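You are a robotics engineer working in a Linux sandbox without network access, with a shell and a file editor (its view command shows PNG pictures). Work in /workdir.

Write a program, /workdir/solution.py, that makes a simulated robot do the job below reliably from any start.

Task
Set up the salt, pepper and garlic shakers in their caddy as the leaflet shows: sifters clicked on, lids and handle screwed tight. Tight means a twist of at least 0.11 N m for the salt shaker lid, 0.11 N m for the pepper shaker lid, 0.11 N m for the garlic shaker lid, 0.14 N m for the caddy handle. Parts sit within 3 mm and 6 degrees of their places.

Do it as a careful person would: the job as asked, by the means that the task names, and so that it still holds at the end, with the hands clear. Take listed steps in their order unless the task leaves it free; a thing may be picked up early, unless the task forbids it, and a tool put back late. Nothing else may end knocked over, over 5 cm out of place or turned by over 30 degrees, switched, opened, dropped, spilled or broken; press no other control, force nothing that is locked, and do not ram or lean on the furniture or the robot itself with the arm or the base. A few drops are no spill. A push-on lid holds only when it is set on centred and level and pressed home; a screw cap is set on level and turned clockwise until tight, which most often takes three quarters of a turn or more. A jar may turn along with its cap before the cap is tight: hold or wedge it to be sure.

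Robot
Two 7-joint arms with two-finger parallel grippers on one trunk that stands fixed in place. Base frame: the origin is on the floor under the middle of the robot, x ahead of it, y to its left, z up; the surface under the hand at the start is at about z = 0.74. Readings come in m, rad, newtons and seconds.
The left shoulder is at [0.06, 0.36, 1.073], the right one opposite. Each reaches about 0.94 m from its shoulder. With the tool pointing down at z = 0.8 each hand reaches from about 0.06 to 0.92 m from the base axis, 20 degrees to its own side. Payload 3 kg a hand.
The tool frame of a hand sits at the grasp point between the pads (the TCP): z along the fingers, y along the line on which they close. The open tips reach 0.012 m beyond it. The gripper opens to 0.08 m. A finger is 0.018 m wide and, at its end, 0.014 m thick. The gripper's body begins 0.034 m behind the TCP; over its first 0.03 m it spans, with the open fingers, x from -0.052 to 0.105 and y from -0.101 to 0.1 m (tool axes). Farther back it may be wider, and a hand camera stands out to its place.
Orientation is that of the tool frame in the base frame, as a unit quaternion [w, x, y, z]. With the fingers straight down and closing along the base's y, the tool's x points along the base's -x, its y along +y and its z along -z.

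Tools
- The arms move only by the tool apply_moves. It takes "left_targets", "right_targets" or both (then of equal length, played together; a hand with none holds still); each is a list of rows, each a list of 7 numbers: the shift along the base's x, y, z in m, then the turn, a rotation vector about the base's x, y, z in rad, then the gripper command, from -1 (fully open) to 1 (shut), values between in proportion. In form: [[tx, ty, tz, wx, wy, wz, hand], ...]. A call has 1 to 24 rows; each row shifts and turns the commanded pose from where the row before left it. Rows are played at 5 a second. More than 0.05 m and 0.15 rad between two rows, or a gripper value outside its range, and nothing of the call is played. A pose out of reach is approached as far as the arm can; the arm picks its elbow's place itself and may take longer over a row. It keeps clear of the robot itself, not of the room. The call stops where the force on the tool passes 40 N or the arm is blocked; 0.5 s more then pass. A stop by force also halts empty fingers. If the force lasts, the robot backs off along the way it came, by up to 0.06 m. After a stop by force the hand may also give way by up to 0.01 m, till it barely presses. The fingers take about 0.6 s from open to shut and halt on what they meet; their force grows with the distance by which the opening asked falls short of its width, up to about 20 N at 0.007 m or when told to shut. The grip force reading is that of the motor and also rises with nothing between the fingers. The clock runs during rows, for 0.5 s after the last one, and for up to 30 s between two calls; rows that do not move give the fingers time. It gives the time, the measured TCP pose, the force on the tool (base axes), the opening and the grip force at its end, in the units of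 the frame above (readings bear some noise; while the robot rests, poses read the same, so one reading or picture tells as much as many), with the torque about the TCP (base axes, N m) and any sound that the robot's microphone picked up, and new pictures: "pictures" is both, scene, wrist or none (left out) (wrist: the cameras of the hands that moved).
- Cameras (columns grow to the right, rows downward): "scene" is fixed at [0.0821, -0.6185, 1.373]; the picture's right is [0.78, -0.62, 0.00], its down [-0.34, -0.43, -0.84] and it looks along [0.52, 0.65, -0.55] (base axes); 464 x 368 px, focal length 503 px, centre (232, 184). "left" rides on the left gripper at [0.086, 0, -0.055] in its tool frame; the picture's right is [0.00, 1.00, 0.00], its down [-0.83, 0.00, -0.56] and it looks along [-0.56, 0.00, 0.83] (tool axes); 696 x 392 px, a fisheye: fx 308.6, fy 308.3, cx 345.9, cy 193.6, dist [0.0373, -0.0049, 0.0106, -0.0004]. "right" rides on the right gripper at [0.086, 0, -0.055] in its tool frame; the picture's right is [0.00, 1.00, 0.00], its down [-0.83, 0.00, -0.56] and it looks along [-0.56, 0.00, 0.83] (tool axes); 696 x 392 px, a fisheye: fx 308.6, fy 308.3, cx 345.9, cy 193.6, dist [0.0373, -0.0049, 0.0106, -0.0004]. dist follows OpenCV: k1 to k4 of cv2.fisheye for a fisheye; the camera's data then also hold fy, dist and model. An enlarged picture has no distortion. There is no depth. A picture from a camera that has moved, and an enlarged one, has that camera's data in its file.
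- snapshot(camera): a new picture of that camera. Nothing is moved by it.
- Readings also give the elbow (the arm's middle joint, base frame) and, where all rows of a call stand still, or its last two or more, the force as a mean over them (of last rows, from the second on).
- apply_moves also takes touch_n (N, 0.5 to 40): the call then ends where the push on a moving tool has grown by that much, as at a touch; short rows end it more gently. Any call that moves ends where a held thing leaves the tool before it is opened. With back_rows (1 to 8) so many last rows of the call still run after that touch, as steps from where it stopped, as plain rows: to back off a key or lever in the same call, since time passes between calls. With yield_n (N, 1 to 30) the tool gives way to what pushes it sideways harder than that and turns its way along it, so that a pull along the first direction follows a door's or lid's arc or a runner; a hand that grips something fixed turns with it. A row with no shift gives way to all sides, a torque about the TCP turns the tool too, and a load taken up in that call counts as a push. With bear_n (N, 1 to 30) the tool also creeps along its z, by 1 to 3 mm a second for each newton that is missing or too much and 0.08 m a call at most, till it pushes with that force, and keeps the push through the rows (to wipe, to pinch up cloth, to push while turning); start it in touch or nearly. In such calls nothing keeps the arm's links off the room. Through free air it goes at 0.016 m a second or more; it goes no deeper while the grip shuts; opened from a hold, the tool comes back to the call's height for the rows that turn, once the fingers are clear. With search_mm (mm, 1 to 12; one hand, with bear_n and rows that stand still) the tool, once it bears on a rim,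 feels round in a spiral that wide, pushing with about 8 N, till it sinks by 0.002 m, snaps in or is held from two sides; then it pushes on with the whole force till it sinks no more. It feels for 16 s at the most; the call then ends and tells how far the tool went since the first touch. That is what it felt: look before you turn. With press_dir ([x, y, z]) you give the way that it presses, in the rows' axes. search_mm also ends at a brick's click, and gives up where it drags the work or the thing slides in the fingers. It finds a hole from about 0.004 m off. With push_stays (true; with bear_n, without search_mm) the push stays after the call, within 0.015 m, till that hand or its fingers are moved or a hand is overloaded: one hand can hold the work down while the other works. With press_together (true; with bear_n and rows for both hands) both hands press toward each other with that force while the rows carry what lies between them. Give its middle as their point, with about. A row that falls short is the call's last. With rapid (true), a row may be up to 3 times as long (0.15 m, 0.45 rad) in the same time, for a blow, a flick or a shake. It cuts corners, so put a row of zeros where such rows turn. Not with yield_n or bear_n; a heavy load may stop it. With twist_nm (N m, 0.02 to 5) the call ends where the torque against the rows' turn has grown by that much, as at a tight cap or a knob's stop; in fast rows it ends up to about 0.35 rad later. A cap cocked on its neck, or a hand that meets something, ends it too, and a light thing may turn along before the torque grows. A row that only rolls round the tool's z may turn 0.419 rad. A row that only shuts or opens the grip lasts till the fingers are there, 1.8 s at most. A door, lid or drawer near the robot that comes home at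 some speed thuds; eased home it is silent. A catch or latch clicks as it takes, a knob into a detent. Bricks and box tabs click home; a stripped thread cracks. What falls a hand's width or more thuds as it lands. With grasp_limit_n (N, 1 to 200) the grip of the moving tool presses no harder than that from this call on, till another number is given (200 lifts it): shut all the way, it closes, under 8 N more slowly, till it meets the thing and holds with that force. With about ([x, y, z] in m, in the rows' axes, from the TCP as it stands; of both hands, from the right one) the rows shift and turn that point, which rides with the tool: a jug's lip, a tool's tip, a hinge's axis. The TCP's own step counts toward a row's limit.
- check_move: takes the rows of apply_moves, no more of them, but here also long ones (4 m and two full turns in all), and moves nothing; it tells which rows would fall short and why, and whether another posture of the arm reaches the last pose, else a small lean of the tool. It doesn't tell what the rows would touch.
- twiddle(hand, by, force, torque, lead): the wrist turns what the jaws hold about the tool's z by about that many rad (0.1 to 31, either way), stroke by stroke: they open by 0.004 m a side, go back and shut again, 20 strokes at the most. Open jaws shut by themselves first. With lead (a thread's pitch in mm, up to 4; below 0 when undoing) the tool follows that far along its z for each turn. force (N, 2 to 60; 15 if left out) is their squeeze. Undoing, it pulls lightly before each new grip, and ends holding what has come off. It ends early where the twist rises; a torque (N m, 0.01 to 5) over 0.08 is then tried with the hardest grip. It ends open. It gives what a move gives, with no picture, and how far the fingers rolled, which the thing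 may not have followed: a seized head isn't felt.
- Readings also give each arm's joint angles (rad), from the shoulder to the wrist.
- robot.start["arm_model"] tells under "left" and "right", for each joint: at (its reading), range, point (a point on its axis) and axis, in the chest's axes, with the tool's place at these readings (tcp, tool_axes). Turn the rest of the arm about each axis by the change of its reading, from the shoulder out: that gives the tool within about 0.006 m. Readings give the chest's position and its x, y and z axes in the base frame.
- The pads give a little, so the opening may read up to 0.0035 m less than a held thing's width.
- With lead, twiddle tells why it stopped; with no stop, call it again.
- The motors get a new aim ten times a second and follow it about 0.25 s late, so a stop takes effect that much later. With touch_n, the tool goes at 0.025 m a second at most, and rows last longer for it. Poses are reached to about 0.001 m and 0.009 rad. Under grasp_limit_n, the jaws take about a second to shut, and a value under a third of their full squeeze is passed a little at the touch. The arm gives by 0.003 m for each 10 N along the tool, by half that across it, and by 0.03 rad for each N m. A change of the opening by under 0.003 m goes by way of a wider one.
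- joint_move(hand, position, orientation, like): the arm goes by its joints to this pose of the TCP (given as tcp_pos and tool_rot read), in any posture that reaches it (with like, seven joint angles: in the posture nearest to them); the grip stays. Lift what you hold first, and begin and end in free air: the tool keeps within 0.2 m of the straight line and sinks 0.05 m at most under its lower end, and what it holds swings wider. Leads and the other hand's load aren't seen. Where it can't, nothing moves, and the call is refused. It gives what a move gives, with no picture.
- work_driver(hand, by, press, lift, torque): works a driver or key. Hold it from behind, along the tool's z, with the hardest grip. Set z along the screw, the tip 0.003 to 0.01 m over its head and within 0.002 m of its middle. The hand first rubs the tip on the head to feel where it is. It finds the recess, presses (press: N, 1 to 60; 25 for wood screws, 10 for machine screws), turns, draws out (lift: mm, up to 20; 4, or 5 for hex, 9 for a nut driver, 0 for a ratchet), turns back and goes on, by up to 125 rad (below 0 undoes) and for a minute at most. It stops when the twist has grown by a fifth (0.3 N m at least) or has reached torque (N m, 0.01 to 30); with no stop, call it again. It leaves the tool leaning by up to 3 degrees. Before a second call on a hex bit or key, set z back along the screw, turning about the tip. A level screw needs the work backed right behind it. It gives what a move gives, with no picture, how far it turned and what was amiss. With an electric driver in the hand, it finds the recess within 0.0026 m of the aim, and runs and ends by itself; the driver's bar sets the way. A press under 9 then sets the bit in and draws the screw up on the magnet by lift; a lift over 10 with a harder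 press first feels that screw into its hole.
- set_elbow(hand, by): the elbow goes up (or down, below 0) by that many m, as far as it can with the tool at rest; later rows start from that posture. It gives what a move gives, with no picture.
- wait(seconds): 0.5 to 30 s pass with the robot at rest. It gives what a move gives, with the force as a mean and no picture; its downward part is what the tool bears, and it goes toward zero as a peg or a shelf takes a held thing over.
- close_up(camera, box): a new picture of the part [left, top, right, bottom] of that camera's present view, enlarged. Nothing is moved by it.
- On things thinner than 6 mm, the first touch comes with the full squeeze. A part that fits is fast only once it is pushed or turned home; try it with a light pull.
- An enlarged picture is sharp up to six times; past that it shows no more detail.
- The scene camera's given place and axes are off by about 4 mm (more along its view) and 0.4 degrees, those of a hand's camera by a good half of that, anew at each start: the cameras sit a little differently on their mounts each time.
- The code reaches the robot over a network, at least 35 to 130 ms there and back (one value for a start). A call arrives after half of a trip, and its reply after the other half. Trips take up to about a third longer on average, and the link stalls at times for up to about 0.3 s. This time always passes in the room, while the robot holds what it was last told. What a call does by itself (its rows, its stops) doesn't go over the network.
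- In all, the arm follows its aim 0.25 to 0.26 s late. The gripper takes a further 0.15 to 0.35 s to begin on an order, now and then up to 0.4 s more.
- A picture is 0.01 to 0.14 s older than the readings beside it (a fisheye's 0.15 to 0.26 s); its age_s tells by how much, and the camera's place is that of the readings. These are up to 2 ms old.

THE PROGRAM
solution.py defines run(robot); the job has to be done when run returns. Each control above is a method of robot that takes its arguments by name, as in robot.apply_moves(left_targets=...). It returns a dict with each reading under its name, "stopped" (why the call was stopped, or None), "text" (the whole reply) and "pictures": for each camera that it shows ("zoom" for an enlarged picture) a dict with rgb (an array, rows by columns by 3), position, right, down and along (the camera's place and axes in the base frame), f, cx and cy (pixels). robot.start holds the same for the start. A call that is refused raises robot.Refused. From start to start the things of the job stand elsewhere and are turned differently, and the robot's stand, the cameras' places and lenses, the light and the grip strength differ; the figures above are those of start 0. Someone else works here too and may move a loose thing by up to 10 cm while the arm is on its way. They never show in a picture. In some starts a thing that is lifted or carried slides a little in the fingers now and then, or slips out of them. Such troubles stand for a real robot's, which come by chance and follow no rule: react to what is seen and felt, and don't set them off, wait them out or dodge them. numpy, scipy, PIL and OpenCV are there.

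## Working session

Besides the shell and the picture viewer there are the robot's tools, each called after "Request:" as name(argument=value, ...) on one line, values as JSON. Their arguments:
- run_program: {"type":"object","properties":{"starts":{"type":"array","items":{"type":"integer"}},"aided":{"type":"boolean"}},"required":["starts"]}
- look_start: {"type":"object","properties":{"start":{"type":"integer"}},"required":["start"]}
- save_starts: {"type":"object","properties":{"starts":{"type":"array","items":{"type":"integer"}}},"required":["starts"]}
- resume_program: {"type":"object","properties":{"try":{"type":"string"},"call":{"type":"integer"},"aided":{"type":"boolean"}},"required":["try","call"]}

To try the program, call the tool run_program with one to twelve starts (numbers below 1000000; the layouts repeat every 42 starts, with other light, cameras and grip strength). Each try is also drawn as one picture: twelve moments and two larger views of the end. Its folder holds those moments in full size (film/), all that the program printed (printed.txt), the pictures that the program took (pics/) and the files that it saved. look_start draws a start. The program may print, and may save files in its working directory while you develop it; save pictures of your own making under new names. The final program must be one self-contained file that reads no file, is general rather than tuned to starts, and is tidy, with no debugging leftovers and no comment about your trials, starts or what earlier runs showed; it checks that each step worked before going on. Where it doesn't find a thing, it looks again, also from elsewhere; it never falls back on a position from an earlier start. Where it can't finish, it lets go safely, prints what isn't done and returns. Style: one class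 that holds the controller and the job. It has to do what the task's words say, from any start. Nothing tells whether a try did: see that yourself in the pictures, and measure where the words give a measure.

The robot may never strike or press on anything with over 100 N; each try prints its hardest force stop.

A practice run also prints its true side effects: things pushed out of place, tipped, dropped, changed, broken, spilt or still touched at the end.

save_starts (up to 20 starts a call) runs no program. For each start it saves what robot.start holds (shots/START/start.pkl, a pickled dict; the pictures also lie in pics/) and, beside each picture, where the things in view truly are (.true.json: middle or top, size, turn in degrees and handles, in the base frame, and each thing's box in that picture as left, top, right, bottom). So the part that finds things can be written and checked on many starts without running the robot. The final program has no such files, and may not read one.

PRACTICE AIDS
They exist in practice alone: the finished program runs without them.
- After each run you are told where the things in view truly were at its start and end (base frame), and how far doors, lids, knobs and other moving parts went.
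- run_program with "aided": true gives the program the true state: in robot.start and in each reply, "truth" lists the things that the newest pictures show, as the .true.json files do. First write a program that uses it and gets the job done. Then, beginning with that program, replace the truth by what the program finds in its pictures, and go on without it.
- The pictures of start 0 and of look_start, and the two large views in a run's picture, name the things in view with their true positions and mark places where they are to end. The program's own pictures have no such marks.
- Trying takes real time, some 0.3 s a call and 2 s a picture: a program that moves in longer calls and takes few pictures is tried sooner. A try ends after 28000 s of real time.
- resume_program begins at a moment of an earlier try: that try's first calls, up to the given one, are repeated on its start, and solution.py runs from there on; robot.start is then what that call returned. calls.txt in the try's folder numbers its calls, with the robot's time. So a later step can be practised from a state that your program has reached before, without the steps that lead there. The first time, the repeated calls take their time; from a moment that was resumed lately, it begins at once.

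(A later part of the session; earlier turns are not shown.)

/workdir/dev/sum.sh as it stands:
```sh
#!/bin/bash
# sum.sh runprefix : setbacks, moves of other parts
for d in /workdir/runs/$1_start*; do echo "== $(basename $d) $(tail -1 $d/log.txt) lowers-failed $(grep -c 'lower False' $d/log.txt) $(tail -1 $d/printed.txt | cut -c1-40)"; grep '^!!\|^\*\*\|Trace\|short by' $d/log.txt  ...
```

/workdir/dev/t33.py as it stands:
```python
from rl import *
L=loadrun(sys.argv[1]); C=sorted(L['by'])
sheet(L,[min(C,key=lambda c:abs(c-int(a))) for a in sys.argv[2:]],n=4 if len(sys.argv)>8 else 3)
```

Request:
run_program(starts=[180,181,182,183,184,185,186,187,188,189,190,191], aided=false)

```text
start 180: the program ran to its end; ended at 744 s after 282 calls; force stops 0; side effects: none; picture: runs/033_start180/film.png
truly, at the start (base frame, m): iron caddy middle [0.63, 0.075, 0.762], turned -90.0 degrees; salt shaker middle [0.558, 0.298, 0.795], turned -157.0 degrees; pepper shaker middle [0.778, 0.149, 0.786], turned -82.0 degrees; garlic shaker middle [0.599, 0.443, 0.763], turned 96.0 degrees; salt sifter middle [0.74, -0.021, 0.745], turned -75.0 degrees; salt shaker lid middle [0.499, 0.04, 0.753], turned 175.0 degrees; pepper sifter middle [0.471, 0.161, 0.745], turned 127.0 degrees; pepper shaker lid middle [0.719, -0.18, 0.762], turned 162.0 degrees; garlic sifter middle [0.751, 0.055, 0.745], turned -84.0 degrees; garlic shaker lid middle [0.521, -0.197, 0.759], turned -136.0 degrees; caddy handle middle [0.684, -0.095, 0.81], turned 158.0 degrees; shaker jar board middle [0.67, 0.29, 0.759], turned -90.0 degrees; shaker lid board middle [0.666, -0.148, 0.759], turned -90.0 degrees; teal towel middle [0.734, 0.503, 0.765], its own corners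 [[0.858, 0.478, 0.744], [0.761, 0.512, 0.741], [0.608, 0.552, 0.741], [0.758, 0.578, 0.741]], 19% lying open; orange t-shirt middle [0.776, -0.383, 0.772], its own corners (two of the hem, then the upper outer ends) [[0.769, -0.304, 0.741], [0.778, -0.376, 0.741], [0.676, -0.431, 0.741], [0.851, -0.328, 0.741]], the middle of its top edge [0.752, -0.467, 0.745], 20% lying open
truly, at the end (base frame, m): iron caddy middle [0.631, 0.075, 0.762], turned -90.0 degrees; salt shaker middle [0.622, 0.146, 0.797], turned -179.0 degrees; pepper shaker middle [0.621, 0.074, 0.797], turned 180.0 degrees; garlic shaker middle [0.621, 0.003, 0.797], turned 91.0 degrees; salt shaker lid middle [0.622, 0.146, 0.836], turned -84.0 degrees; pepper sifter middle [0.621, 0.074, 0.84], turned 96.0 degrees; pepper shaker lid middle [0.621, 0.074, 0.836], turned -30.0 degrees; garlic sifter middle [0.621, 0.003, 0.84], turned -114.0 degrees; garlic shaker lid middle [0.621, 0.003, 0.836], turned 124.0 degrees; caddy handle middle [0.682, 0.074, 0.832], turned 160.0 degrees
The shakers are in the caddy, the sifters are on, and the lids and the handle are tight.

start 181: the program ran to its end; ended at 700 s after 256 calls; force stops 0; side effects: none; picture: runs/033_start181/film.png
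truly, at the start (base frame, m): iron caddy middle [0.63, 0.075, 0.762], turned -90.0 degrees; salt shaker middle [0.476, 0.236, 0.786], turned -123.0 degrees; pepper shaker middle [0.597, 0.374, 0.792], turned 43.0 degrees; garlic shaker middle [0.768, 0.101, 0.786], turned -112.0 degrees; salt sifter middle [0.505, 0.058, 0.745], turned 110.0 degrees; salt shaker lid middle [0.492, -0.219, 0.753], turned 62.0 degrees; pepper sifter middle [0.517, 0.124, 0.745], turned -123.0 degrees; pepper shaker lid middle [0.785, -0.169, 0.762], turned -166.0 degrees; garlic sifter middle [0.756, -0.016, 0.745], turned -168.0 degrees; garlic shaker lid middle [0.592, -0.153, 0.762], turned -113.0 degrees; caddy handle middle [0.695, -0.176, 0.81], turned 123.0 degrees; shaker lid board middle [0.679, -0.158, 0.759], turned -89.0 degrees; shaker jar board middle [0.675, 0.293, 0.759], turned -88.0 degrees; orange t-shirt middle [0.776, -0.383, 0.772], its own corners (two of the hem, then the upper outer ends) [[0.769, -0.304, 0.741], [0.778, -0.376, 0.741], [0.676, -0.432, 0.741], [0.851, -0.328, 0.741]], the middle of its top edge [0.751, -0.467, 0.745], 20% lying open; teal towel middle [0.735, 0.502, 0.765], its own corners [[0.858, 0.478, 0.744], [0.762, 0.512, 0.741], [0.608, 0.552, 0.741], [0.758, 0.578, 0.741]], 19% lying open; seasoning leaflet middle [0.931, 0.105, 0.873], turned -91.0 degrees
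truly, at the end (base frame, m): iron caddy middle [0.63, 0.075, 0.762], turned -90.0 degrees; salt shaker middle [0.621, 0.147, 0.797], turned -180.0 degrees; pepper shaker middle [0.621, 0.075, 0.797], turned 1.0 degrees; garlic shaker middle [0.621, 0.003, 0.797], turned -180.0 degrees; salt sifter middle [0.621, 0.147, 0.84], turned 13.0 degrees; salt shaker lid middle [0.621, 0.147, 0.836], turned -133.0 degrees; pepper sifter middle [0.621, 0.075, 0.84], turned 162.0 degrees; pepper shaker lid middle [0.621, 0.075, 0.836], turned -59.0 degrees; garlic sifter middle [0.621, 0.003, 0.84], turned -176.0 degrees; garlic shaker lid middle [0.621, 0.003, 0.836], turned -175.0 degrees; caddy handle middle [0.681, 0.075, 0.832], turned 137.0 degrees
The shakers are in the caddy, the sifters are on, and the lids and the handle are tight.

start 182: the program ran to its end; ended at 694 s after 253 calls; force stops 0; side effects: none; picture: runs/033_start182/film.png
truly, at the start (base frame, m): iron caddy middle [0.621, 0.132, 0.762], turned -96.0 degrees; salt shaker middle [0.532, 0.321, 0.795], turned -81.0 degrees; pepper shaker middle [0.604, 0.342, 0.795], turned -33.0 degrees; garlic shaker middle [0.479, 0.119, 0.786], turned -82.0 degrees; salt sifter middle [0.419, -0.102, 0.745], turned -116.0 degrees; salt shaker lid middle [0.498, 0.213, 0.753], turned -79.0 degrees; pepper sifter middle [0.668, -0.191, 0.754], turned 58.0 degrees; pepper shaker lid middle [0.775, -0.04, 0.762], turned -170.0 degrees; garlic sifter middle [0.567, -0.054, 0.754], turned 159.0 degrees; garlic shaker lid middle [0.832, -0.195, 0.753], turned -82.0 degrees; caddy handle middle [0.68, -0.109, 0.81], turned 150.0 degrees; shaker jar board middle [0.663, 0.336, 0.759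], turned -86.0 degrees; shaker lid board middle [0.67, -0.097, 0.759], turned -90.0 degrees; seasoning leaflet middle [0.933, 0.114, 0.873], turned -89.0 degrees; orange t-shirt middle [0.776, -0.333, 0.772], its own corners (two of the hem, then the upper outer ends) [[0.769, -0.254, 0.741], [0.778, -0.326, 0.741], [0.676, -0.382, 0.741], [0.851, -0.278, 0.741]], the middle of its top edge [0.751, -0.417, 0.745], 20% lying open; teal towel middle [0.735, 0.552, 0.765], its own corners [[0.858, 0.528, 0.744], [0.762, 0.562, 0.741], [0.608, 0.602, 0.741], [0.758, 0.628, 0.741]], 19% lying open
truly, at the end (base frame, m): iron caddy middle [0.622, 0.132, 0.762], turned -95.0 degrees; salt shaker middle [0.619, 0.205, 0.797], turned -96.0 degrees; pepper shaker middle [0.613, 0.133, 0.797], turned -96.0 degrees; garlic shaker middle [0.606, 0.062, 0.797], turned 175.0 degrees; salt shaker lid middle [0.619, 0.205, 0.836], turned -2.0 degrees; pepper shaker lid middle [0.613, 0.133, 0.836], turned 84.0 degrees; garlic shaker lid middle [0.606, 0.062, 0.836], turned 0.0 degrees; caddy handle middle [0.672, 0.128, 0.832], turned 157.0 degrees; shaker jar board middle [0.663, 0.336, 0.759], turned -86.0 degrees
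The shakers are in the caddy, the sifters are on, and the lids and the handle are tight.

start 183: the program ran to its end; ended at 728 s after 283 calls; force stops 0; side effects: none; picture: runs/033_start183/film.png
truly, at the start (base frame, m): iron caddy middle [0.556, 0.062, 0.762], turned 176.0 degrees; salt shaker middle [0.609, 0.221, 0.795], turned 118.0 degrees; pepper shaker middle [0.489, 0.196, 0.786], turned 172.0 degrees; garlic shaker middle [0.388, 0.256, 0.786], turned 175.0 degrees; salt sifter middle [0.774, -0.037, 0.745], turned -68.0 degrees; salt shaker lid middle [0.689, -0.263, 0.762], turned -3.0 degrees; pepper sifter middle [0.474, -0.195, 0.745], turned 3.0 degrees; pepper shaker lid middle [0.727, 0.095, 0.753], turned 81.0 degrees; garlic sifter middle [0.628, -0.09, 0.752], turned 14.0 degrees; garlic shaker lid middle [0.533, -0.107, 0.759], turned -8.0 degrees; caddy handle middle [0.668, -0.186, 0.81], turned -109.0 degrees; shaker jar board middle [0.673, 0.234, 0.759], turned -92.0 degrees; teal towel middle [0.734, 0.453, 0.765], its own corners [[0.858, 0.428, 0.744], [0.761, 0.462, 0.741], [0.608, 0.502, 0.741], [0.758, 0.528, 0.741]], 19% lying open; shaker lid board middle [0.67, -0.197, 0.759], turned -90.0 degrees; orange t-shirt middle [0.776, -0.433, 0.772], its own corners (two of the hem, then the upper outer ends) [[0.769, -0.354, 0.741], [0.778, -0.426, 0.741], [0.676, -0.481, 0.741], [0.851, -0.378, 0.741]], the middle of its top edge [0.752, -0.517, 0.745], 20% lying open
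truly, at the end (base frame, m): iron caddy middle [0.555, 0.062, 0.762], turned 175.0 degrees; salt shaker middle [0.628, 0.065, 0.797], turned -5.0 degrees; pepper shaker middle [0.556, 0.07, 0.797], turned 174.0 degrees; garlic shaker middle [0.484, 0.077, 0.797], turned 176.0 degrees; salt shaker lid middle [0.628, 0.065, 0.836], turned -170.0 degrees; pepper shaker lid middle [0.556, 0.07, 0.836], turned -97.0 degrees; garlic shaker lid middle [0.484, 0.077, 0.836], turned -172.0 degrees; caddy handle middle [0.551, 0.011, 0.832], turned -103.0 degrees
The shakers are in the caddy, the sifters are on, and the lids and the handle are tight.

start 184: the program ran to its end; ended at 818 s after 296 calls; force stops 0; side effects: none; picture: runs/033_start184/film.png
truly, at the start (base frame, m): iron caddy middle [0.639, 0.041, 0.762], turned 75.0 degrees; salt shaker middle [0.751, 0.271, 0.795], turned -143.0 degrees; pepper shaker middle [0.824, 0.288, 0.795], turned 72.0 degrees; garlic shaker middle [0.796, 0.143, 0.79], turned 119.0 degrees; salt sifter middle [0.798, 0.064, 0.745], turned 75.0 degrees; salt shaker lid middle [0.888, -0.051, 0.753], turned 23.0 degrees; pepper sifter middle [0.862, 0.032, 0.745], turned -96.0 degrees; pepper shaker lid middle [0.788, -0.037, 0.753], turned -59.0 degrees; garlic sifter middle [0.81, -0.149, 0.754], turned -94.0 degrees; garlic shaker lid middle [0.714, -0.249, 0.762], turned 158.0 degrees; caddy handle middle [0.618, -0.192, 0.801], turned 130.0 degrees; shaker jar board middle [0.77, 0.24, 0.759], turned -90.0 degrees; teal towel middle [0.835, 0.452, 0.765], its own corners [[0.958, 0.428, 0.744], [0.862, 0.462, 0.741], [0.708, 0.502, 0.741], [0.858, 0.528, 0.741]], 19% lying open; shaker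 lid board middle [0.785, -0.209, 0.759], turned -94.0 degrees
truly, at the end (base frame, m): iron caddy middle [0.639, 0.041, 0.762], turned 75.0 degrees; salt shaker middle [0.628, -0.03, 0.797], turned 76.0 degrees; pepper shaker middle [0.648, 0.038, 0.797], turned 74.0 degrees; garlic shaker middle [0.667, 0.108, 0.797], turned 75.0 degrees; salt shaker lid middle [0.628, -0.03, 0.836], turned -176.0 degrees; pepper sifter middle [0.648, 0.038, 0.84], turned 78.0 degrees; pepper shaker lid middle [0.648, 0.038, 0.836], turned 157.0 degrees; garlic sifter middle [0.667, 0.108, 0.84], turned -9.0 degrees; garlic shaker lid middle [0.667, 0.108, 0.836], turned -26.0 degrees; caddy handle middle [0.59, 0.054, 0.832], turned 137.0 degrees
The shakers are in the caddy, the sifters are on, and the lids and the handle are tight.

start 185: the program ran to its end; ended at 893 s after 314 calls; force stops 1, the hardest at 65 N; side effects: none; picture: runs/033_start185/film.png
truly, at the start (base frame, m): iron caddy middle [0.683, 0.031, 0.762], turned -90.0 degrees; salt shaker middle [0.557, 0.092, 0.786], turned -171.0 degrees; pepper shaker middle [0.824, 0.022, 0.786], turned 159.0 degrees; garlic shaker middle [0.773, 0.263, 0.795], turned -96.0 degrees; salt sifter middle [0.69, -0.277, 0.754], turned -74.0 degrees; salt shaker lid middle [0.694, -0.203, 0.762], turned -19.0 degrees; pepper sifter middle [0.547, 0.003, 0.745], turned 18.0 degrees; pepper shaker lid middle [0.546, -0.151, 0.753], turned -63.0 degrees; garlic sifter middle [0.63, -0.203, 0.754], turned -76.0 degrees; garlic shaker lid middle [0.886, -0.263, 0.753], turned 41.0 degrees; caddy handle middle [0.797, -0.055, 0.801], turned 137.0 degrees; shaker lid board middle [0.72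, -0.197, 0.759], turned -90.0 degrees; shaker jar board middle [0.724, 0.232, 0.759], turned -90.0 degrees; orange t-shirt middle [0.826, -0.433, 0.772], its own corners (two of the hem, then the upper outer ends) [[0.819, -0.354, 0.741], [0.828, -0.426, 0.741], [0.726, -0.481, 0.741], [0.901, -0.378, 0.741]], the middle of its top edge [0.802, -0.517, 0.745], 20% lying open; teal towel middle [0.784, 0.453, 0.765], its own corners [[0.908, 0.428, 0.744], [0.811, 0.462, 0.741], [0.658, 0.502, 0.741], [0.808, 0.528, 0.741]], 19% lying open
truly, at the end (base frame, m): iron caddy middle [0.683, 0.031, 0.762], turned -90.0 degrees; salt shaker middle [0.673, 0.103, 0.797], turned -179.0 degrees; pepper shaker middle [0.675, 0.031, 0.797], turned -180.0 degrees; garlic shaker middle [0.674, -0.041, 0.797], turned 180.0 degrees; salt shaker lid middle [0.673, 0.103, 0.836], turned 160.0 degrees; pepper shaker lid middle [0.675, 0.031, 0.836], turned -157.0 degrees; garlic sifter middle [0.674, -0.041, 0.84], turned -1.0 degrees; garlic shaker lid middle [0.674, -0.041, 0.836], turned 143.0 degrees; caddy handle middle [0.734, 0.031, 0.832], turned 139.0 degrees
The shakers are in the caddy, the sifters are on, and the lids and the handle are tight.

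start 186: the program ran to its end; ended at 824 s after 301 calls; force stops 1, the hardest at 40 N; side effects: none; picture: runs/033_start186/film.png
truly, at the start (base frame, m): iron caddy middle [0.624, 0.14, 0.762], turned -90.0 degrees; salt shaker middle [0.669, 0.369, 0.795], turned -72.0 degrees; pepper shaker middle [0.782, 0.134, 0.786], turned -6.0 degrees; garlic shaker middle [0.757, 0.238, 0.79], turned -141.0 degrees; salt sifter middle [0.412, -0.069, 0.745], turned -137.0 degrees; salt shaker lid middle [0.785, 0.064, 0.753], turned -120.0 degrees; pepper sifter middle [0.862, -0.143, 0.745], turned 5.0 degrees; pepper shaker lid middle [0.506, 0.065, 0.753], turned -48.0 degrees; garlic sifter middle [0.642, -0.082, 0.754], turned -112.0 degrees; garlic shaker lid middle [0.478, 0.17, 0.753], turned -79.0 degrees; caddy handle middle [0.636, -0.171, 0.81], turned 38.0 degrees; shaker jar board middle [0.653, 0.331, 0.759], turned -88.0 degrees; shaker lid board middle [0.67, -0.097, 0.759], turned -90.0 degrees; orange t-shirt middle [0.776, -0.333, 0.772], its own corners (two of the hem, then the upper outer ends) [[0.769, -0.254, 0.741], [0.778, -0.326, 0.741], [0.676, -0.381, 0.741], [0.851, -0.278, 0.741]], the middle of its top edge [0.752, -0.417, 0.745], 20% lying open
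truly, at the end (base frame, m): iron caddy middle [0.624, 0.14, 0.762], turned -90.0 degrees; salt shaker middle [0.614, 0.212, 0.797], turned -90.0 degrees; pepper shaker middle [0.615, 0.14, 0.797], turned -90.0 degrees; garlic shaker middle [0.615, 0.068, 0.797], turned -89.0 degrees; salt shaker lid middle [0.614, 0.212, 0.836], turned -14.0 degrees; pepper shaker lid middle [0.615, 0.14, 0.836], turned 48.0 degrees; garlic shaker lid middle [0.615, 0.068, 0.836], turned 3.0 degrees; caddy handle middle [0.675, 0.14, 0.832], turned 44.0 degrees; shaker jar board middle [0.653, 0.331, 0.759], turned -88.0 degrees
The shakers are in the caddy, the sifters are on, and the lids and the handle are tight.

start 187: the program ran to its end; ended at 799 s after 301 calls; force stops 0; side effects: none; picture: runs/033_start187/film.png
truly, at the start (base frame, m): iron caddy middle [0.64, 0.129, 0.762], turned 179.0 degrees; salt shaker middle [0.754, 0.383, 0.79], turned -65.0 degrees; pepper shaker middle [0.638, 0.42, 0.763], turned 21.0 degrees; garlic shaker middle [0.668, 0.265, 0.795], turned -43.0 degrees; salt sifter middle [0.799, 0.182, 0.745], turned -76.0 degrees; salt shaker lid middle [0.517, -0.114, 0.753], turned 76.0 degrees; pepper sifter middle [0.523, -0.024, 0.745], turned -26.0 degrees; pepper shaker lid middle [0.476, 0.108, 0.753], turned 72.0 degrees; garlic sifter middle [0.794, -0.012, 0.745], turned -64.0 degrees; garlic shaker lid middle [0.64, -0.232, 0.762], turned 5.0 degrees; caddy handle middle [0.729, 0.02, 0.801], turned 72.0 degrees; shaker jar board middle [0.67, 0.29, 0.759], turned -90.0 degrees; shaker lid board middle [0.68, -0.16, 0.759], turned -94.0 degrees; teal towel middle [0.734, 0.503, 0.765], its own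 corners [[0.858, 0.478, 0.744], [0.761, 0.512, 0.741], [0.608, 0.552, 0.741], [0.758, 0.578, 0.741]], 19% lying open; orange t-shirt middle [0.776, -0.383, 0.772], its own corners (two of the hem, then the upper outer ends) [[0.769, -0.304, 0.741], [0.778, -0.376, 0.741], [0.676, -0.431, 0.741], [0.851, -0.328, 0.741]], the middle of its top edge [0.752, -0.467, 0.745], 20% lying open; seasoning leaflet middle [0.94, 0.088, 0.873], turned -89.0 degrees
truly, at the end (base frame, m): iron caddy middle [0.64, 0.129, 0.762], turned 179.0 degrees; salt shaker middle [0.712, 0.136, 0.797], turned 90.0 degrees; pepper shaker middle [0.639, 0.138, 0.797], turned -91.0 degrees; garlic shaker middle [0.569, 0.139, 0.797], turned -1.0 degrees; salt shaker lid middle [0.712, 0.136, 0.836], turned -104.0 degrees; pepper shaker lid middle [0.639, 0.138, 0.836], turned -112.0 degrees; garlic shaker lid middle [0.569, 0.139, 0.836], turned -172.0 degrees; caddy handle middle [0.639, 0.078, 0.832], turned 80.0 degrees
The shakers are in the caddy, the sifters are on, and the lids and the handle are tight.

start 188: the program ran to its end; ended at 834 s after 305 calls; force stops 0; side effects: none; picture: runs/033_start188/film.png
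truly, at the start (base frame, m): iron caddy middle [0.626, -0.004, 0.762], turned -93.0 degrees; salt shaker middle [0.789, 0.083, 0.786], turned 143.0 degrees; pepper shaker middle [0.658, 0.323, 0.763], turned -107.0 degrees; garlic shaker middle [0.653, 0.178, 0.795], turned 19.0 degrees; salt sifter middle [0.809, 0.014, 0.745], turned -72.0 degrees; salt shaker lid middle [0.635, -0.245, 0.762], turned -30.0 degrees; pepper sifter middle [0.512, -0.005, 0.745], turned -159.0 degrees; pepper shaker lid middle [0.587, -0.346, 0.762], turned -33.0 degrees; garlic sifter middle [0.661, -0.344, 0.754], turned -163.0 degrees; garlic shaker lid middle [0.742, -0.005, 0.753], turned 175.0 degrees; caddy handle middle [0.509, -0.203, 0.801], turned 23.0 degrees; shaker jar board middle [0.67, 0.19, 0.759], turned -90.0 degrees; teal towel middle [0.734, 0.403, 0.765], its own corners [[0.858, 0.378, 0.744], [0.761, 0.412, 0.741], [0.608, 0.452, 0.741], [0.758, 0.478, 0.741]], 19% lying open; shaker lid board middle [0.67, -0.247, 0.759], turned -90.0 degrees
truly, at the end (base frame, m): iron caddy middle [0.626, -0.004, 0.762], turned -93.0 degrees; salt shaker middle [0.621, 0.069, 0.797], turned 86.0 degrees; pepper shaker middle [0.618, -0.004, 0.797], turned -92.0 degrees; garlic shaker middle [0.614, -0.075, 0.797], turned -3.0 degrees; salt sifter middle [0.621, 0.069, 0.84], turned -42.0 degrees; salt shaker lid middle [0.621, 0.069, 0.836], turned 163.0 degrees; pepper sifter middle [0.618, -0.004, 0.84], turned 124.0 degrees; pepper shaker lid middle [0.618, -0.004, 0.836], turned 148.0 degrees; garlic sifter middle [0.614, -0.075, 0.84], turned -88.0 degrees; garlic shaker lid middle [0.614, -0.075, 0.836], turned -97.0 degrees; caddy handle middle [0.677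, -0.006, 0.832], turned 23.0 degrees
The shakers are in the caddy, the sifters are on, and the lids and the handle are tight.

start 189: the program ran to its end; ended at 696 s after 250 calls; force stops 0; side effects: none; picture: runs/033_start189/film.png
truly, at the start (base frame, m): iron caddy middle [0.549, 0.055, 0.762], turned 11.0 degrees; salt shaker middle [0.754, 0.054, 0.786], turned 162.0 degrees; pepper shaker middle [0.589, 0.26, 0.795], turned 5.0 degrees; garlic shaker middle [0.771, 0.131, 0.786], turned -147.0 degrees; salt sifter middle [0.564, -0.215, 0.754], turned -73.0 degrees; salt shaker lid middle [0.769, -0.277, 0.762], turned -4.0 degrees; pepper sifter middle [0.737, -0.135, 0.754], turned 84.0 degrees; pepper shaker lid middle [0.518, -0.148, 0.758], turned -96.0 degrees; garlic sifter middle [0.623, -0.124, 0.754], turned 28.0 degrees; garlic shaker lid middle [0.761, -0.203, 0.762], turned 44.0 degrees; caddy handle middle [0.629, -0.262, 0.81], turned -32.0 degrees; shaker jar board middle [0.655, 0.247, 0.759], turned -92.0 degrees; teal towel middle [0.735, 0.452, 0.765], its own corners [[0.858, 0.428, 0.744], [0.762, 0.462, 0.741], [0.608, 0.502, 0.741], [0.758, 0.528, 0.741]], 19% lying open; shaker lid board middle [0.67, -0.197, 0.759], turned -90.0 degrees; orange t-shirt middle [0.776, -0.433, 0.772], its own corners (two of the hem, then the upper outer ends) [[0.769, -0.354, 0.741], [0.778, -0.426, 0.741], [0.676, -0.482, 0.741], [0.851, -0.378, 0.741]], the middle of its top edge [0.751, -0.517, 0.745], 20% lying open; seasoning leaflet middle [0.934, 0.034, 0.873], turned -93.0 degrees
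truly, at the end (base frame, m): iron caddy middle [0.549, 0.055, 0.762], turned 11.0 degrees; salt shaker middle [0.48, 0.033, 0.797], turned -171.0 degrees; pepper shaker middle [0.55, 0.047, 0.797], turned 10.0 degrees; garlic shaker middle [0.622, 0.06, 0.797], turned -170.0 degrees; salt sifter middle [0.48, 0.033, 0.84], turned -74.0 degrees; salt shaker lid middle [0.48, 0.033, 0.836], turned 179.0 degrees; pepper sifter middle [0.55, 0.047, 0.84], turned -34.0 degrees; pepper shaker lid middle [0.55, 0.047, 0.836], turned 94.0 degrees; garlic sifter middle [0.622, 0.06, 0.84], turned 21.0 degrees; garlic shaker lid middle [0.622, 0.06, 0.836], turned -134.0 degrees; caddy handle middle [0.539, 0.106, 0.832], turned -30.0 degrees
The shakers are in the caddy, the sifters are on, and the lids and the handle are tight.

start 190: the program ran to its end; ended at 815 s after 337 calls; force stops 0; side effects: none; picture: runs/033_start190/film.png
truly, at the start (base frame, m): iron caddy middle [0.68, 0.09, 0.762], turned -94.0 degrees; salt shaker middle [0.781, 0.305, 0.795], turned 128.0 degrees; pepper shaker middle [0.814, 0.155, 0.763], turned 5.0 degrees; garlic shaker middle [0.543, 0.178, 0.786], turned 174.0 degrees; salt sifter middle [0.556, -0.04, 0.745], turned -54.0 degrees; salt shaker lid middle [0.578, -0.217, 0.761], turned -175.0 degrees; pepper sifter middle [0.622, -0.158, 0.754], turned 98.0 degrees; pepper shaker lid middle [0.774, 0.101, 0.753], turned 5.0 degrees; garlic sifter middle [0.818, 0.009, 0.745], turned -125.0 degrees; garlic shaker lid middle [0.746, -0.184, 0.762], turned -122.0 degrees; caddy handle middle [0.748, -0.302, 0.801], turned -154.0 degrees; shaker jar board middle [0.726, 0.287, 0.759], turned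 -90.0 degrees; teal towel middle [0.785, 0.502, 0.765], its own corners [[0.908, 0.478, 0.744], [0.812, 0.512, 0.741], [0.658, 0.552, 0.741], [0.808, 0.578, 0.741]], 19% lying open; shaker lid board middle [0.72, -0.147, 0.759], turned -90.0 degrees; seasoning leaflet middle [0.976, 0.092, 0.873], turned -89.0 degrees
truly, at the end (base frame, m): iron caddy middle [0.68, 0.09, 0.762], turned -94.0 degrees; salt shaker middle [0.676, 0.162, 0.797], turned 176.0 degrees; pepper shaker middle [0.671, 0.091, 0.797], turned -4.0 degrees; garlic shaker middle [0.666, 0.018, 0.797], turned 87.0 degrees; salt shaker lid middle [0.676, 0.162, 0.836], turned 40.0 degrees; pepper shaker lid middle [0.671, 0.091, 0.836], turned -90.0 degrees; garlic shaker lid middle [0.666, 0.018, 0.836], turned 45.0 degrees; caddy handle middle [0.731, 0.086, 0.832], turned -107.0 degrees
The shakers are in the caddy, the sifters are on, and the lids and the handle are tight.

start 191: the program ran to its end; ended at 761 s after 413 calls; force stops 1, the hardest at 40 N; side effects: none; picture: runs/033_start191/film.png
truly, at the start (base frame, m): iron caddy middle [0.669, 0.131, 0.762], turned 90.0 degrees; salt shaker middle [0.702, 0.439, 0.79], turned 23.0 degrees; pepper shaker middle [0.798, 0.116, 0.786], turned 68.0 degrees; garlic shaker middle [0.482, 0.202, 0.786], turned 8.0 degrees; salt sifter middle [0.778, -0.143, 0.754], turned 96.0 degrees; salt shaker lid middle [0.5, 0.048, 0.753], turned 164.0 degrees; pepper sifter middle [0.745, -0.033, 0.754], turned 49.0 degrees; pepper shaker lid middle [0.69, -0.142, 0.762], turned 28.0 degrees; garlic sifter middle [0.517, 0.126, 0.745], turned 10.0 degrees; garlic shaker lid middle [0.611, -0.101, 0.762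], turned -155.0 degrees; caddy handle middle [0.507, -0.067, 0.801], turned -145.0 degrees; shaker lid board middle [0.681, -0.103, 0.759], turned -87.0 degrees; shaker jar board middle [0.682, 0.343, 0.759], turned -101.0 degrees; orange t-shirt middle [0.776, -0.333, 0.772], its own corners (two of the hem, then the upper outer ends) [[0.769, -0.254, 0.741], [0.778, -0.326, 0.741], [0.676, -0.381, 0.741], [0.851, -0.278, 0.741]], the middle of its top edge [0.752, -0.417, 0.745], 20% lying open; teal towel middle [0.734, 0.553, 0.765], its own corners [[0.858, 0.528, 0.744], [0.761, 0.562, 0.741], [0.608, 0.602, 0.741], [0.757, 0.628, 0.741]], 19% lying open
truly, at the end (base frame, m): iron caddy middle [0.669, 0.131, 0.762], turned 90.0 degrees; salt shaker middle [0.678, 0.06, 0.797], turned 0.0 degrees; pepper shaker middle [0.679, 0.131, 0.797], turned 0.0 degrees; garlic shaker middle [0.679, 0.203, 0.797], turned -1.0 degrees; salt sifter middle [0.678, 0.06, 0.84], turned 176.0 degrees; salt shaker lid middle [0.5, 0.048, 0.753], turned 164.0 degrees; pepper sifter middle [0.679, 0.131, 0.84], turned 157.0 degrees; pepper shaker lid middle [0.69, -0.142, 0.762], turned 28.0 degrees; garlic sifter middle [0.38, 0.02, 0.745], turned 27.0 degrees; garlic shaker lid middle [0.611, -0.101, 0.762], turned -155.0 degrees; caddy handle middle [0.507, -0.067, 0.801], turned -145.0 degrees
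Not done: garlic sifter, salt shaker lid, pepper shaker lid, garlic shaker lid, caddy handle. Last setback: the garlic sifter cannot be made out in the fingers.
```

```bash
cd /workdir && dev/sum.sh 033 200 8; echo; for s in 185 186 191; do grep -n -B7 -A3 'force on\|force pass\|blocked\|40 N' runs/033_start$s/log.txt | cut -c1-260 | head -24; echo ----; done
```

```text
== 033_start180 end 744.5 cpu 152 wall 1570 elbow 0.41 0.38 lowers-failed 0 The shakers are in the caddy, the sifter
== 033_start181 end 699.6 cpu 147 wall 1482 elbow 0.38 0.37 lowers-failed 0 The shakers are in the caddy, the sifter
== 033_start182 end 694.1 cpu 139 wall 1463 elbow 0.36 0.37 lowers-failed 0 The shakers are in the caddy, the sifter
== 033_start183 end 728.1 cpu 145 wall 1512 elbow 0.36 0.38 lowers-failed 2 The shakers are in the caddy, the sifter
!! #250 [593] note: the caddy handle slipped out of the fingers best 0.00
== 033_start184 end 818.2 cpu 227 wall 1725 elbow 0.46 0.38 lowers-failed 0 The shakers are in the caddy, the sifter
== 033_start185 end 893.1 cpu 219 wall 1836 elbow 0.36 0.39 lowers-failed 0 The shakers are in the caddy, the sifter
!! #200 [497] measure: the salt shaker is not where it was best 0.07
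!! #205 [504] go: the right hand did not arrive: stopped in row 6 (right hand): the force on the tool passed its limit at 65 N (the readings are from after the stop); the commanded pose is now the mea
== 033_start186 end 824.1 cpu 200 wall 1687 elbow 0.39 0.36 lowers-failed 0 The shakers are in the caddy, the sifter
!! #221 [551] measure: the pepper shaker is not where it was best 0.07
!! #226 [558] go: the left hand did not arrive: stopped in row 6 (left hand): the force on the tool passed its limit at 40 N (the readings are from after the stop); the commanded pose is now the measu
== 033_start187 end 798.8 cpu 192 wall 1747 elbow 0.39 0.38 lowers-failed 0 The shakers are in the caddy, the sifter
== 033_start188 end 833.7 cpu 188 wall 1777 elbow 0.48 0.39 lowers-failed 0 The shakers are in the caddy, the sifter
!! #116 [260] grasp: the fingers did not close on the salt sifter best 0.00
== 033_start189 end 696.3 cpu 134 wall 1484 elbow 0.37 0.37 lowers-failed 0 The shakers are in the caddy, the sifter
== 033_start190 end 814.7 cpu 175 wall 1737 elbow 0.43 0.36 lowers-failed 8 The shakers are in the caddy, the sifter
   #61 [149] apply_m left p[0.4598, -0.1188, 0.8424] F[0.0, 0.5, -1.0] M[0.01, -0.01, 0.0] w0.0457  left hand out of reach, approached as far as the arm can: row 6 (row 6: joint 6 at its end (1 is at 
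   #62 [149] apply_m left p[0.4597, -0.119, 0.8391] F[0.6, -0.1, -1.3] M[-0.02, 0.01, -0.01] w0.0457  left hand out of reach, approached as far as the arm can: row 1 (row 1: joint 6 at its end (1 is a
   #63 [150] apply_m left p[0.4596, -0.1189, 0.8358] F[-0.4, 0.0, -1.7] M[0.01, 0.0, 0.01] w0.0457  left hand out of reach, approached as far as the arm can: row 1 (row 1: joint 6 at its end (1 is at 
   #67 [154] apply_m left p[0.4598, -0.1198, 0.8365] F[0.8, -0.8, -1.2] M[0.01, 0.02, 0.04] w0.0457  left hand out of reach, approached as far as the arm can: row 6 (row 6: joint 6 at its end (1 is at
   #68 [155] apply_m left p[0.4596, -0.1197, 0.8334] F[0.4, 0.3, -1.6] M[0.04, 0.01, -0.01] w0.0457  left hand out of reach, approached as far as the arm can: row 1 (row 1: joint 6 at its end (1 is at
   #69 [156] apply_m left p[0.4603, -0.1198, 0.8301] F[0.1, -0.7, -1.9] M[-0.02, 0.0, 0.0] w0.0457  left hand out of reach, approached as far as the arm can: row 1 (row 1: joint 6 at its end (1 is at 
   #73 [160] apply_m left p[0.4588, -0.1183, 0.8412] F[-0.6, -0.1, -1.7] M[-0.02, -0.01, 0.0] w0.0457  left hand out of reach, approached as far as the arm can: row 6 (row 6: joint 6 at its end (1 is 
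   #74 [160] apply_m left p[0.4589, -0.1185, 0.8376] F[0.7, -0.2, -2.4] M[0.0, -0.04, -0.01] w0.0457  left hand out of reach, approached as far as the arm can: row 1 (row 1: joint 6 at its end (1 is a
== 033_start191 end 760.6 cpu 203 wall 1644 elbow 0.42 0.37 lowers-failed 0 Not done: garlic sifter, salt shaker lid
!! #125 [245] put: the garlic sifter cannot be made out in the fingers best 0.33
!! #146 [283] put: the garlic sifter cannot be made out in the fingers best 0.37
!! #167 [320] put: the garlic sifter cannot be made out in the fingers best 0.35
!! #188 [359] put: the garlic sifter cannot be made out in the fingers best 0.39
!! #209 [395] put: the garlic sifter cannot be made out in the fingers best 0.37
!! #231 [435] put: the garlic sifter cannot be made out in the fingers best 0.36
!! #253 [472] put: the garlic sifter cannot be made out in the fingers best 0.37
!! #274 [509] put: the garlic sifter cannot be made out in the fingers best 0.39

211-  #193 set_grip 0.042  
212-  #197 measure_held True at(675.2 103.7 909.3) t2.6 tcp-in-part(-1.8 0.0 27.9) axis[-0.0477 -0.0025 -0.9989] s0.69 
213-  #198 refit False salt shaker at(674.9 101.2 800.7) t0.2 s0.07 
214-  #200 refit False salt shaker at(674.9 101.2 800.7) t0.2 s0.04 
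215-!! #200 [497] measure: the salt shaker is not where it was best 0.07
216-  #203 find caddy  at(683.7 32.0 760.6) t0.0; salt shaker LOST at(674.9 101.2 800.7) t0.2 s0.74 
217-  #204 measure_held True at(400.3 40.2 906.7) t0.3 tcp-in-part(-1.8 -0.0 27.8) axis[-0.0529  0.0015 -0.9986] s0.78 
218:   #205 [504] apply_m right p[0.4044, 0.0423, 0.823] F[-0.9, 1.2, 4.0] M[-0.03, 0.24, -0.03] w0.042 stopped in row 6 (right hand): the force on the tool passed its limit at 65 N (the readings are from after the stop)
219:!! #205 [504] go: the right hand did not arrive: stopped in row 6 (right hand): the force on the tool passed its limit at 65 N (the readings are from after the stop); the commanded pose is now the measured one best 0.00
220-   #207 [509] apply_m right p[0.6744, 0.1017, 0.8592] F[-1.4, 0.2, -1.3] M[0.02, 0.03, 0.01] w0.042 stopped in row 2 (right hand): touch
221-  #208 set_grip 0.0802  
222-#209 [512] advance ======== salt shaker
----
225-  #214 set_grip 0.0418  
226-  #218 measure_held True at(613.9 140.0 908.3) t1.7 tcp-in-part(-1.2 -0.1 27.4) axis[-0.03    0.0047 -0.9995] s0.77 
227-  #219 refit False pepper shaker at(613.6 140.7 800.6) t0.2 s0.06 
228-  #221 refit False pepper shaker at(613.6 140.7 800.6) t0.2 s0.07 
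229-!! #221 [551] measure: the pepper shaker is not where it was best 0.07
230-  #224 find caddy  at(623.8 140.2 762.0) t0.0; pepper shaker LOST at(613.6 140.7 800.6) t0.2 s0.76 
231-  #225 measure_held True at(419.8 -41.1 909.0) t0.4 tcp-in-part(-1.3 -0.1 27.3) axis[-0.0381  0.0036 -0.9993] s0.77 
232:   #226 [558] apply_m left p[0.4219, -0.0404, 0.835] F[-0.6, 0.9, 0.7] M[-0.05, -0.04, 0.02] w0.0419 stopped in row 6 (left hand): the force on the tool passed its limit at 40 N (the readings are from after the stop)
233:!! #226 [558] go: the left hand did not arrive: stopped in row 6 (left hand): the force on the tool passed its limit at 40 N (the readings are from after the stop); the commanded pose is now the measured one best 0.00
234-   #228 [562] apply_m left p[0.6145, 0.1396, 0.8736] F[0.5, -0.8, -1.3] M[-0.01, -0.01, 0.01] w0.0418 stopped in row 1 (left hand): touch
235-  #229 set_grip 0.0802  
236-#230 [565] advance ======== pepper shaker
----
326-   #376 [697] apply_m left p[0.3807, 0.0198, 0.7527] F[1.5, -0.2, 1.1] M[0.04, 0.01, -0.05] w0.0473 
327-  #376 reach_for off(0.0 0.4 -0.1)  
328-  #377 set_grip 0.0344  
329-  #381 measure_held False at(678.0 204.4 900.9) t0.3 tcp-in-part(-0.6 0.1 14.5) axis[ 0.0033  0.003  -1.    ] s0.35 
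330-!! #381 [704] put: the garlic sifter cannot be made out in the fingers best 0.35
331-  #385 measure_held True at(380.6 20.9 900.1) t2.5 tcp-in-part(-0.1 0.2 13.3) axis[-0.0404  0.0073 -0.9992] s0.44 
332-   #387 [712] apply_m left p[0.38, 0.0199, 0.7577] F[0.2, 0.4, -0.5] M[-0.02, 0.02, 0.0] w0.0344 
333:   #388 [714] apply_m left p[0.3798, 0.02, 0.7531] F[0.2, 0.2, 1.2] M[-0.01, 0.04, -0.02] w0.0344 stopped in row 2 (left hand): the force on the tool passed its limit at 40 N (the readings are from after the stop)
334-  #388 lower True off(-0.2 -0.2 -0.2)  
335-  #389 set_grip 0.0799  
336-#390 [717] advance ======== garlic sifter
----
```

```bash
cd /workdir && sed -n 196,240p runs/033_start185/log.txt | cut -c1-220; OMP_NUM_THREADS=1 python dev/t33.py 033_start185 187 196 197 198 200 203 204 211
```

```text
  #182 reach_for off(-0.8 -0.1 0.0)  
   #183 [455] twiddle right p[0.6738, 0.1016, 0.8404] F[-0.3, 0.7, -0.4] M[0.02, -0.01, 0.0] w0.0644 the twist at the wrist rose to the torque asked for fingers rolled: 9.303 strokes: 6
  #185 refit True salt shaker at(674.9 101.2 800.7) t0.2 s0.74 
  #185 refit True salt shaker lid at(674.7 102.4 836.1) t1.5 s0.70 
  #185 check_seated at(674.7 102.4 836.1) t1.5 misfit(1.3 -8.3) False s0.74 
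  #185 fasten fast False s0.74 
#185 [456] advance ======== salt shaker lid
  #185 plan salt shaker lid c7.6 right seat_goals h26.5 lam-0 lean1 tw0.16 st0.677  12.2s
#185 [456] approach salt shaker lid
  #188 inspect at(674.9 102.4 836.0) t1.1 s0.77 
  #188 plan salt shaker lid c7.5 right seat_goals h26.5 lam-0 lean1 tw0.13 st0.678  12.0s
  #190 inspect at(674.8 102.0 836.4) t1.7 s0.83 
   #191 [489] apply_m right p[0.6751, 0.1014, 0.8559] F[-0.2, 0.6, 0.1] M[0.03, 0.01, 0.04] w0.0552 
   #192 [490] apply_m right p[0.6749, 0.1016, 0.8497] F[0.5, 0.0, 0.5] M[-0.02, 0.0, 0.03] w0.0552 
  #192 reach_for off(0.0 -0.1 0.3)  
  #193 set_grip 0.042  
  #197 measure_held True at(675.2 103.7 909.3) t2.6 tcp-in-part(-1.8 0.0 27.9) axis[-0.0477 -0.0025 -0.9989] s0.69 
  #198 refit False salt shaker at(674.9 101.2 800.7) t0.2 s0.07 
  #200 refit False salt shaker at(674.9 101.2 800.7) t0.2 s0.04 
!! #200 [497] measure: the salt shaker is not where it was best 0.07
  #203 find caddy  at(683.7 32.0 760.6) t0.0; salt shaker LOST at(674.9 101.2 800.7) t0.2 s0.74 
  #204 measure_held True at(400.3 40.2 906.7) t0.3 tcp-in-part(-1.8 -0.0 27.8) axis[-0.0529  0.0015 -0.9986] s0.78 
   #205 [504] apply_m right p[0.4044, 0.0423, 0.823] F[-0.9, 1.2, 4.0] M[-0.03, 0.24, -0.03] w0.042 stopped in row 6 (right hand): the force on the tool passed its limit at 65 N (the readings are from after the stop)
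!! #205 [504] go: the right hand did not arrive: stopped in row 6 (right hand): the force on the tool passed its limit at 65 N (the readings are from after the stop); the commanded pose is now the measured one best 0.00
   #207 [509] apply_m right p[0.6744, 0.1017, 0.8592] F[-1.4, 0.2, -1.3] M[0.02, 0.03, 0.01] w0.042 stopped in row 2 (right hand): touch
  #208 set_grip 0.0802  
#209 [512] advance ======== salt shaker
   #211 [518] joint_m right p[0.3598, -0.4197, 1.0498] F[0.7, 0.9, 1.2] M[-0.04, -0.04, -0.01] w0.0802 
   #212 [521] joint_m left p[0.6002, 0.2194, 1.0502] F[0.8, -0.4, -0.1] M[-0.03, -0.05, -0.01] w0.0787 
  #214 find salt shaker  at(673.0 101.8 797.0) t0.0; salt shaker lid LOST at(674.6 103.7 845.0) t1.3 s0.73 
  #216 find salt shaker lid LOST at(674.6 103.7 845.0) t1.3 s0.41 
  #218 inspect at(672.2 102.1 836.4) t1.7 s0.81 
#218 [527] advance ======== salt shaker lid
  #218 plan_fastening left lean0 tw-0.03 st0.578  
  #221 refit True salt shaker at(672.8 101.3 797.1) t0.2 s0.76 
   #222 [535] apply_m left p[0.6737, 0.101, 0.8482] F[0.6, -0.2, -0.4] M[-0.02, -0.04, 0.05] w0.0517 
   #223 [536] apply_m left p[0.6727, 0.1016, 0.8403] F[-0.1, 0.3, 0.6] M[-0.01, 0.0, 0.01] w0.0517 
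  #223 reach_for off(-0.1 0.2 -0.2)  
   #224 [550] twiddle left p[0.6734, 0.1026, 0.8407] F[-1.7, -1.0, -0.1] M[0.02, -0.01, 0.03] w0.0647 the twist at the wrist rose to the torque asked for fingers rolled: 0.035 strokes: 2
  #226 refit True salt shaker at(673.7 102.3 797.5) t0.1 s0.74 
  #226 refit True salt shaker lid at(673.6 102.5 836.6) t1.2 s0.73 
  #226 check_seated at(673.6 102.5 836.6) t1.2 misfit(0.2 -4.6) True s0.74 
  #226 fasten fast True s0.80 
#226 [552] advance ======== pepper shaker lid
  #226 plan pepper shaker lid c3.6 left seat_goals h26.5 lam-0 lean2 tw-1.28 st0.629  6.7s
```

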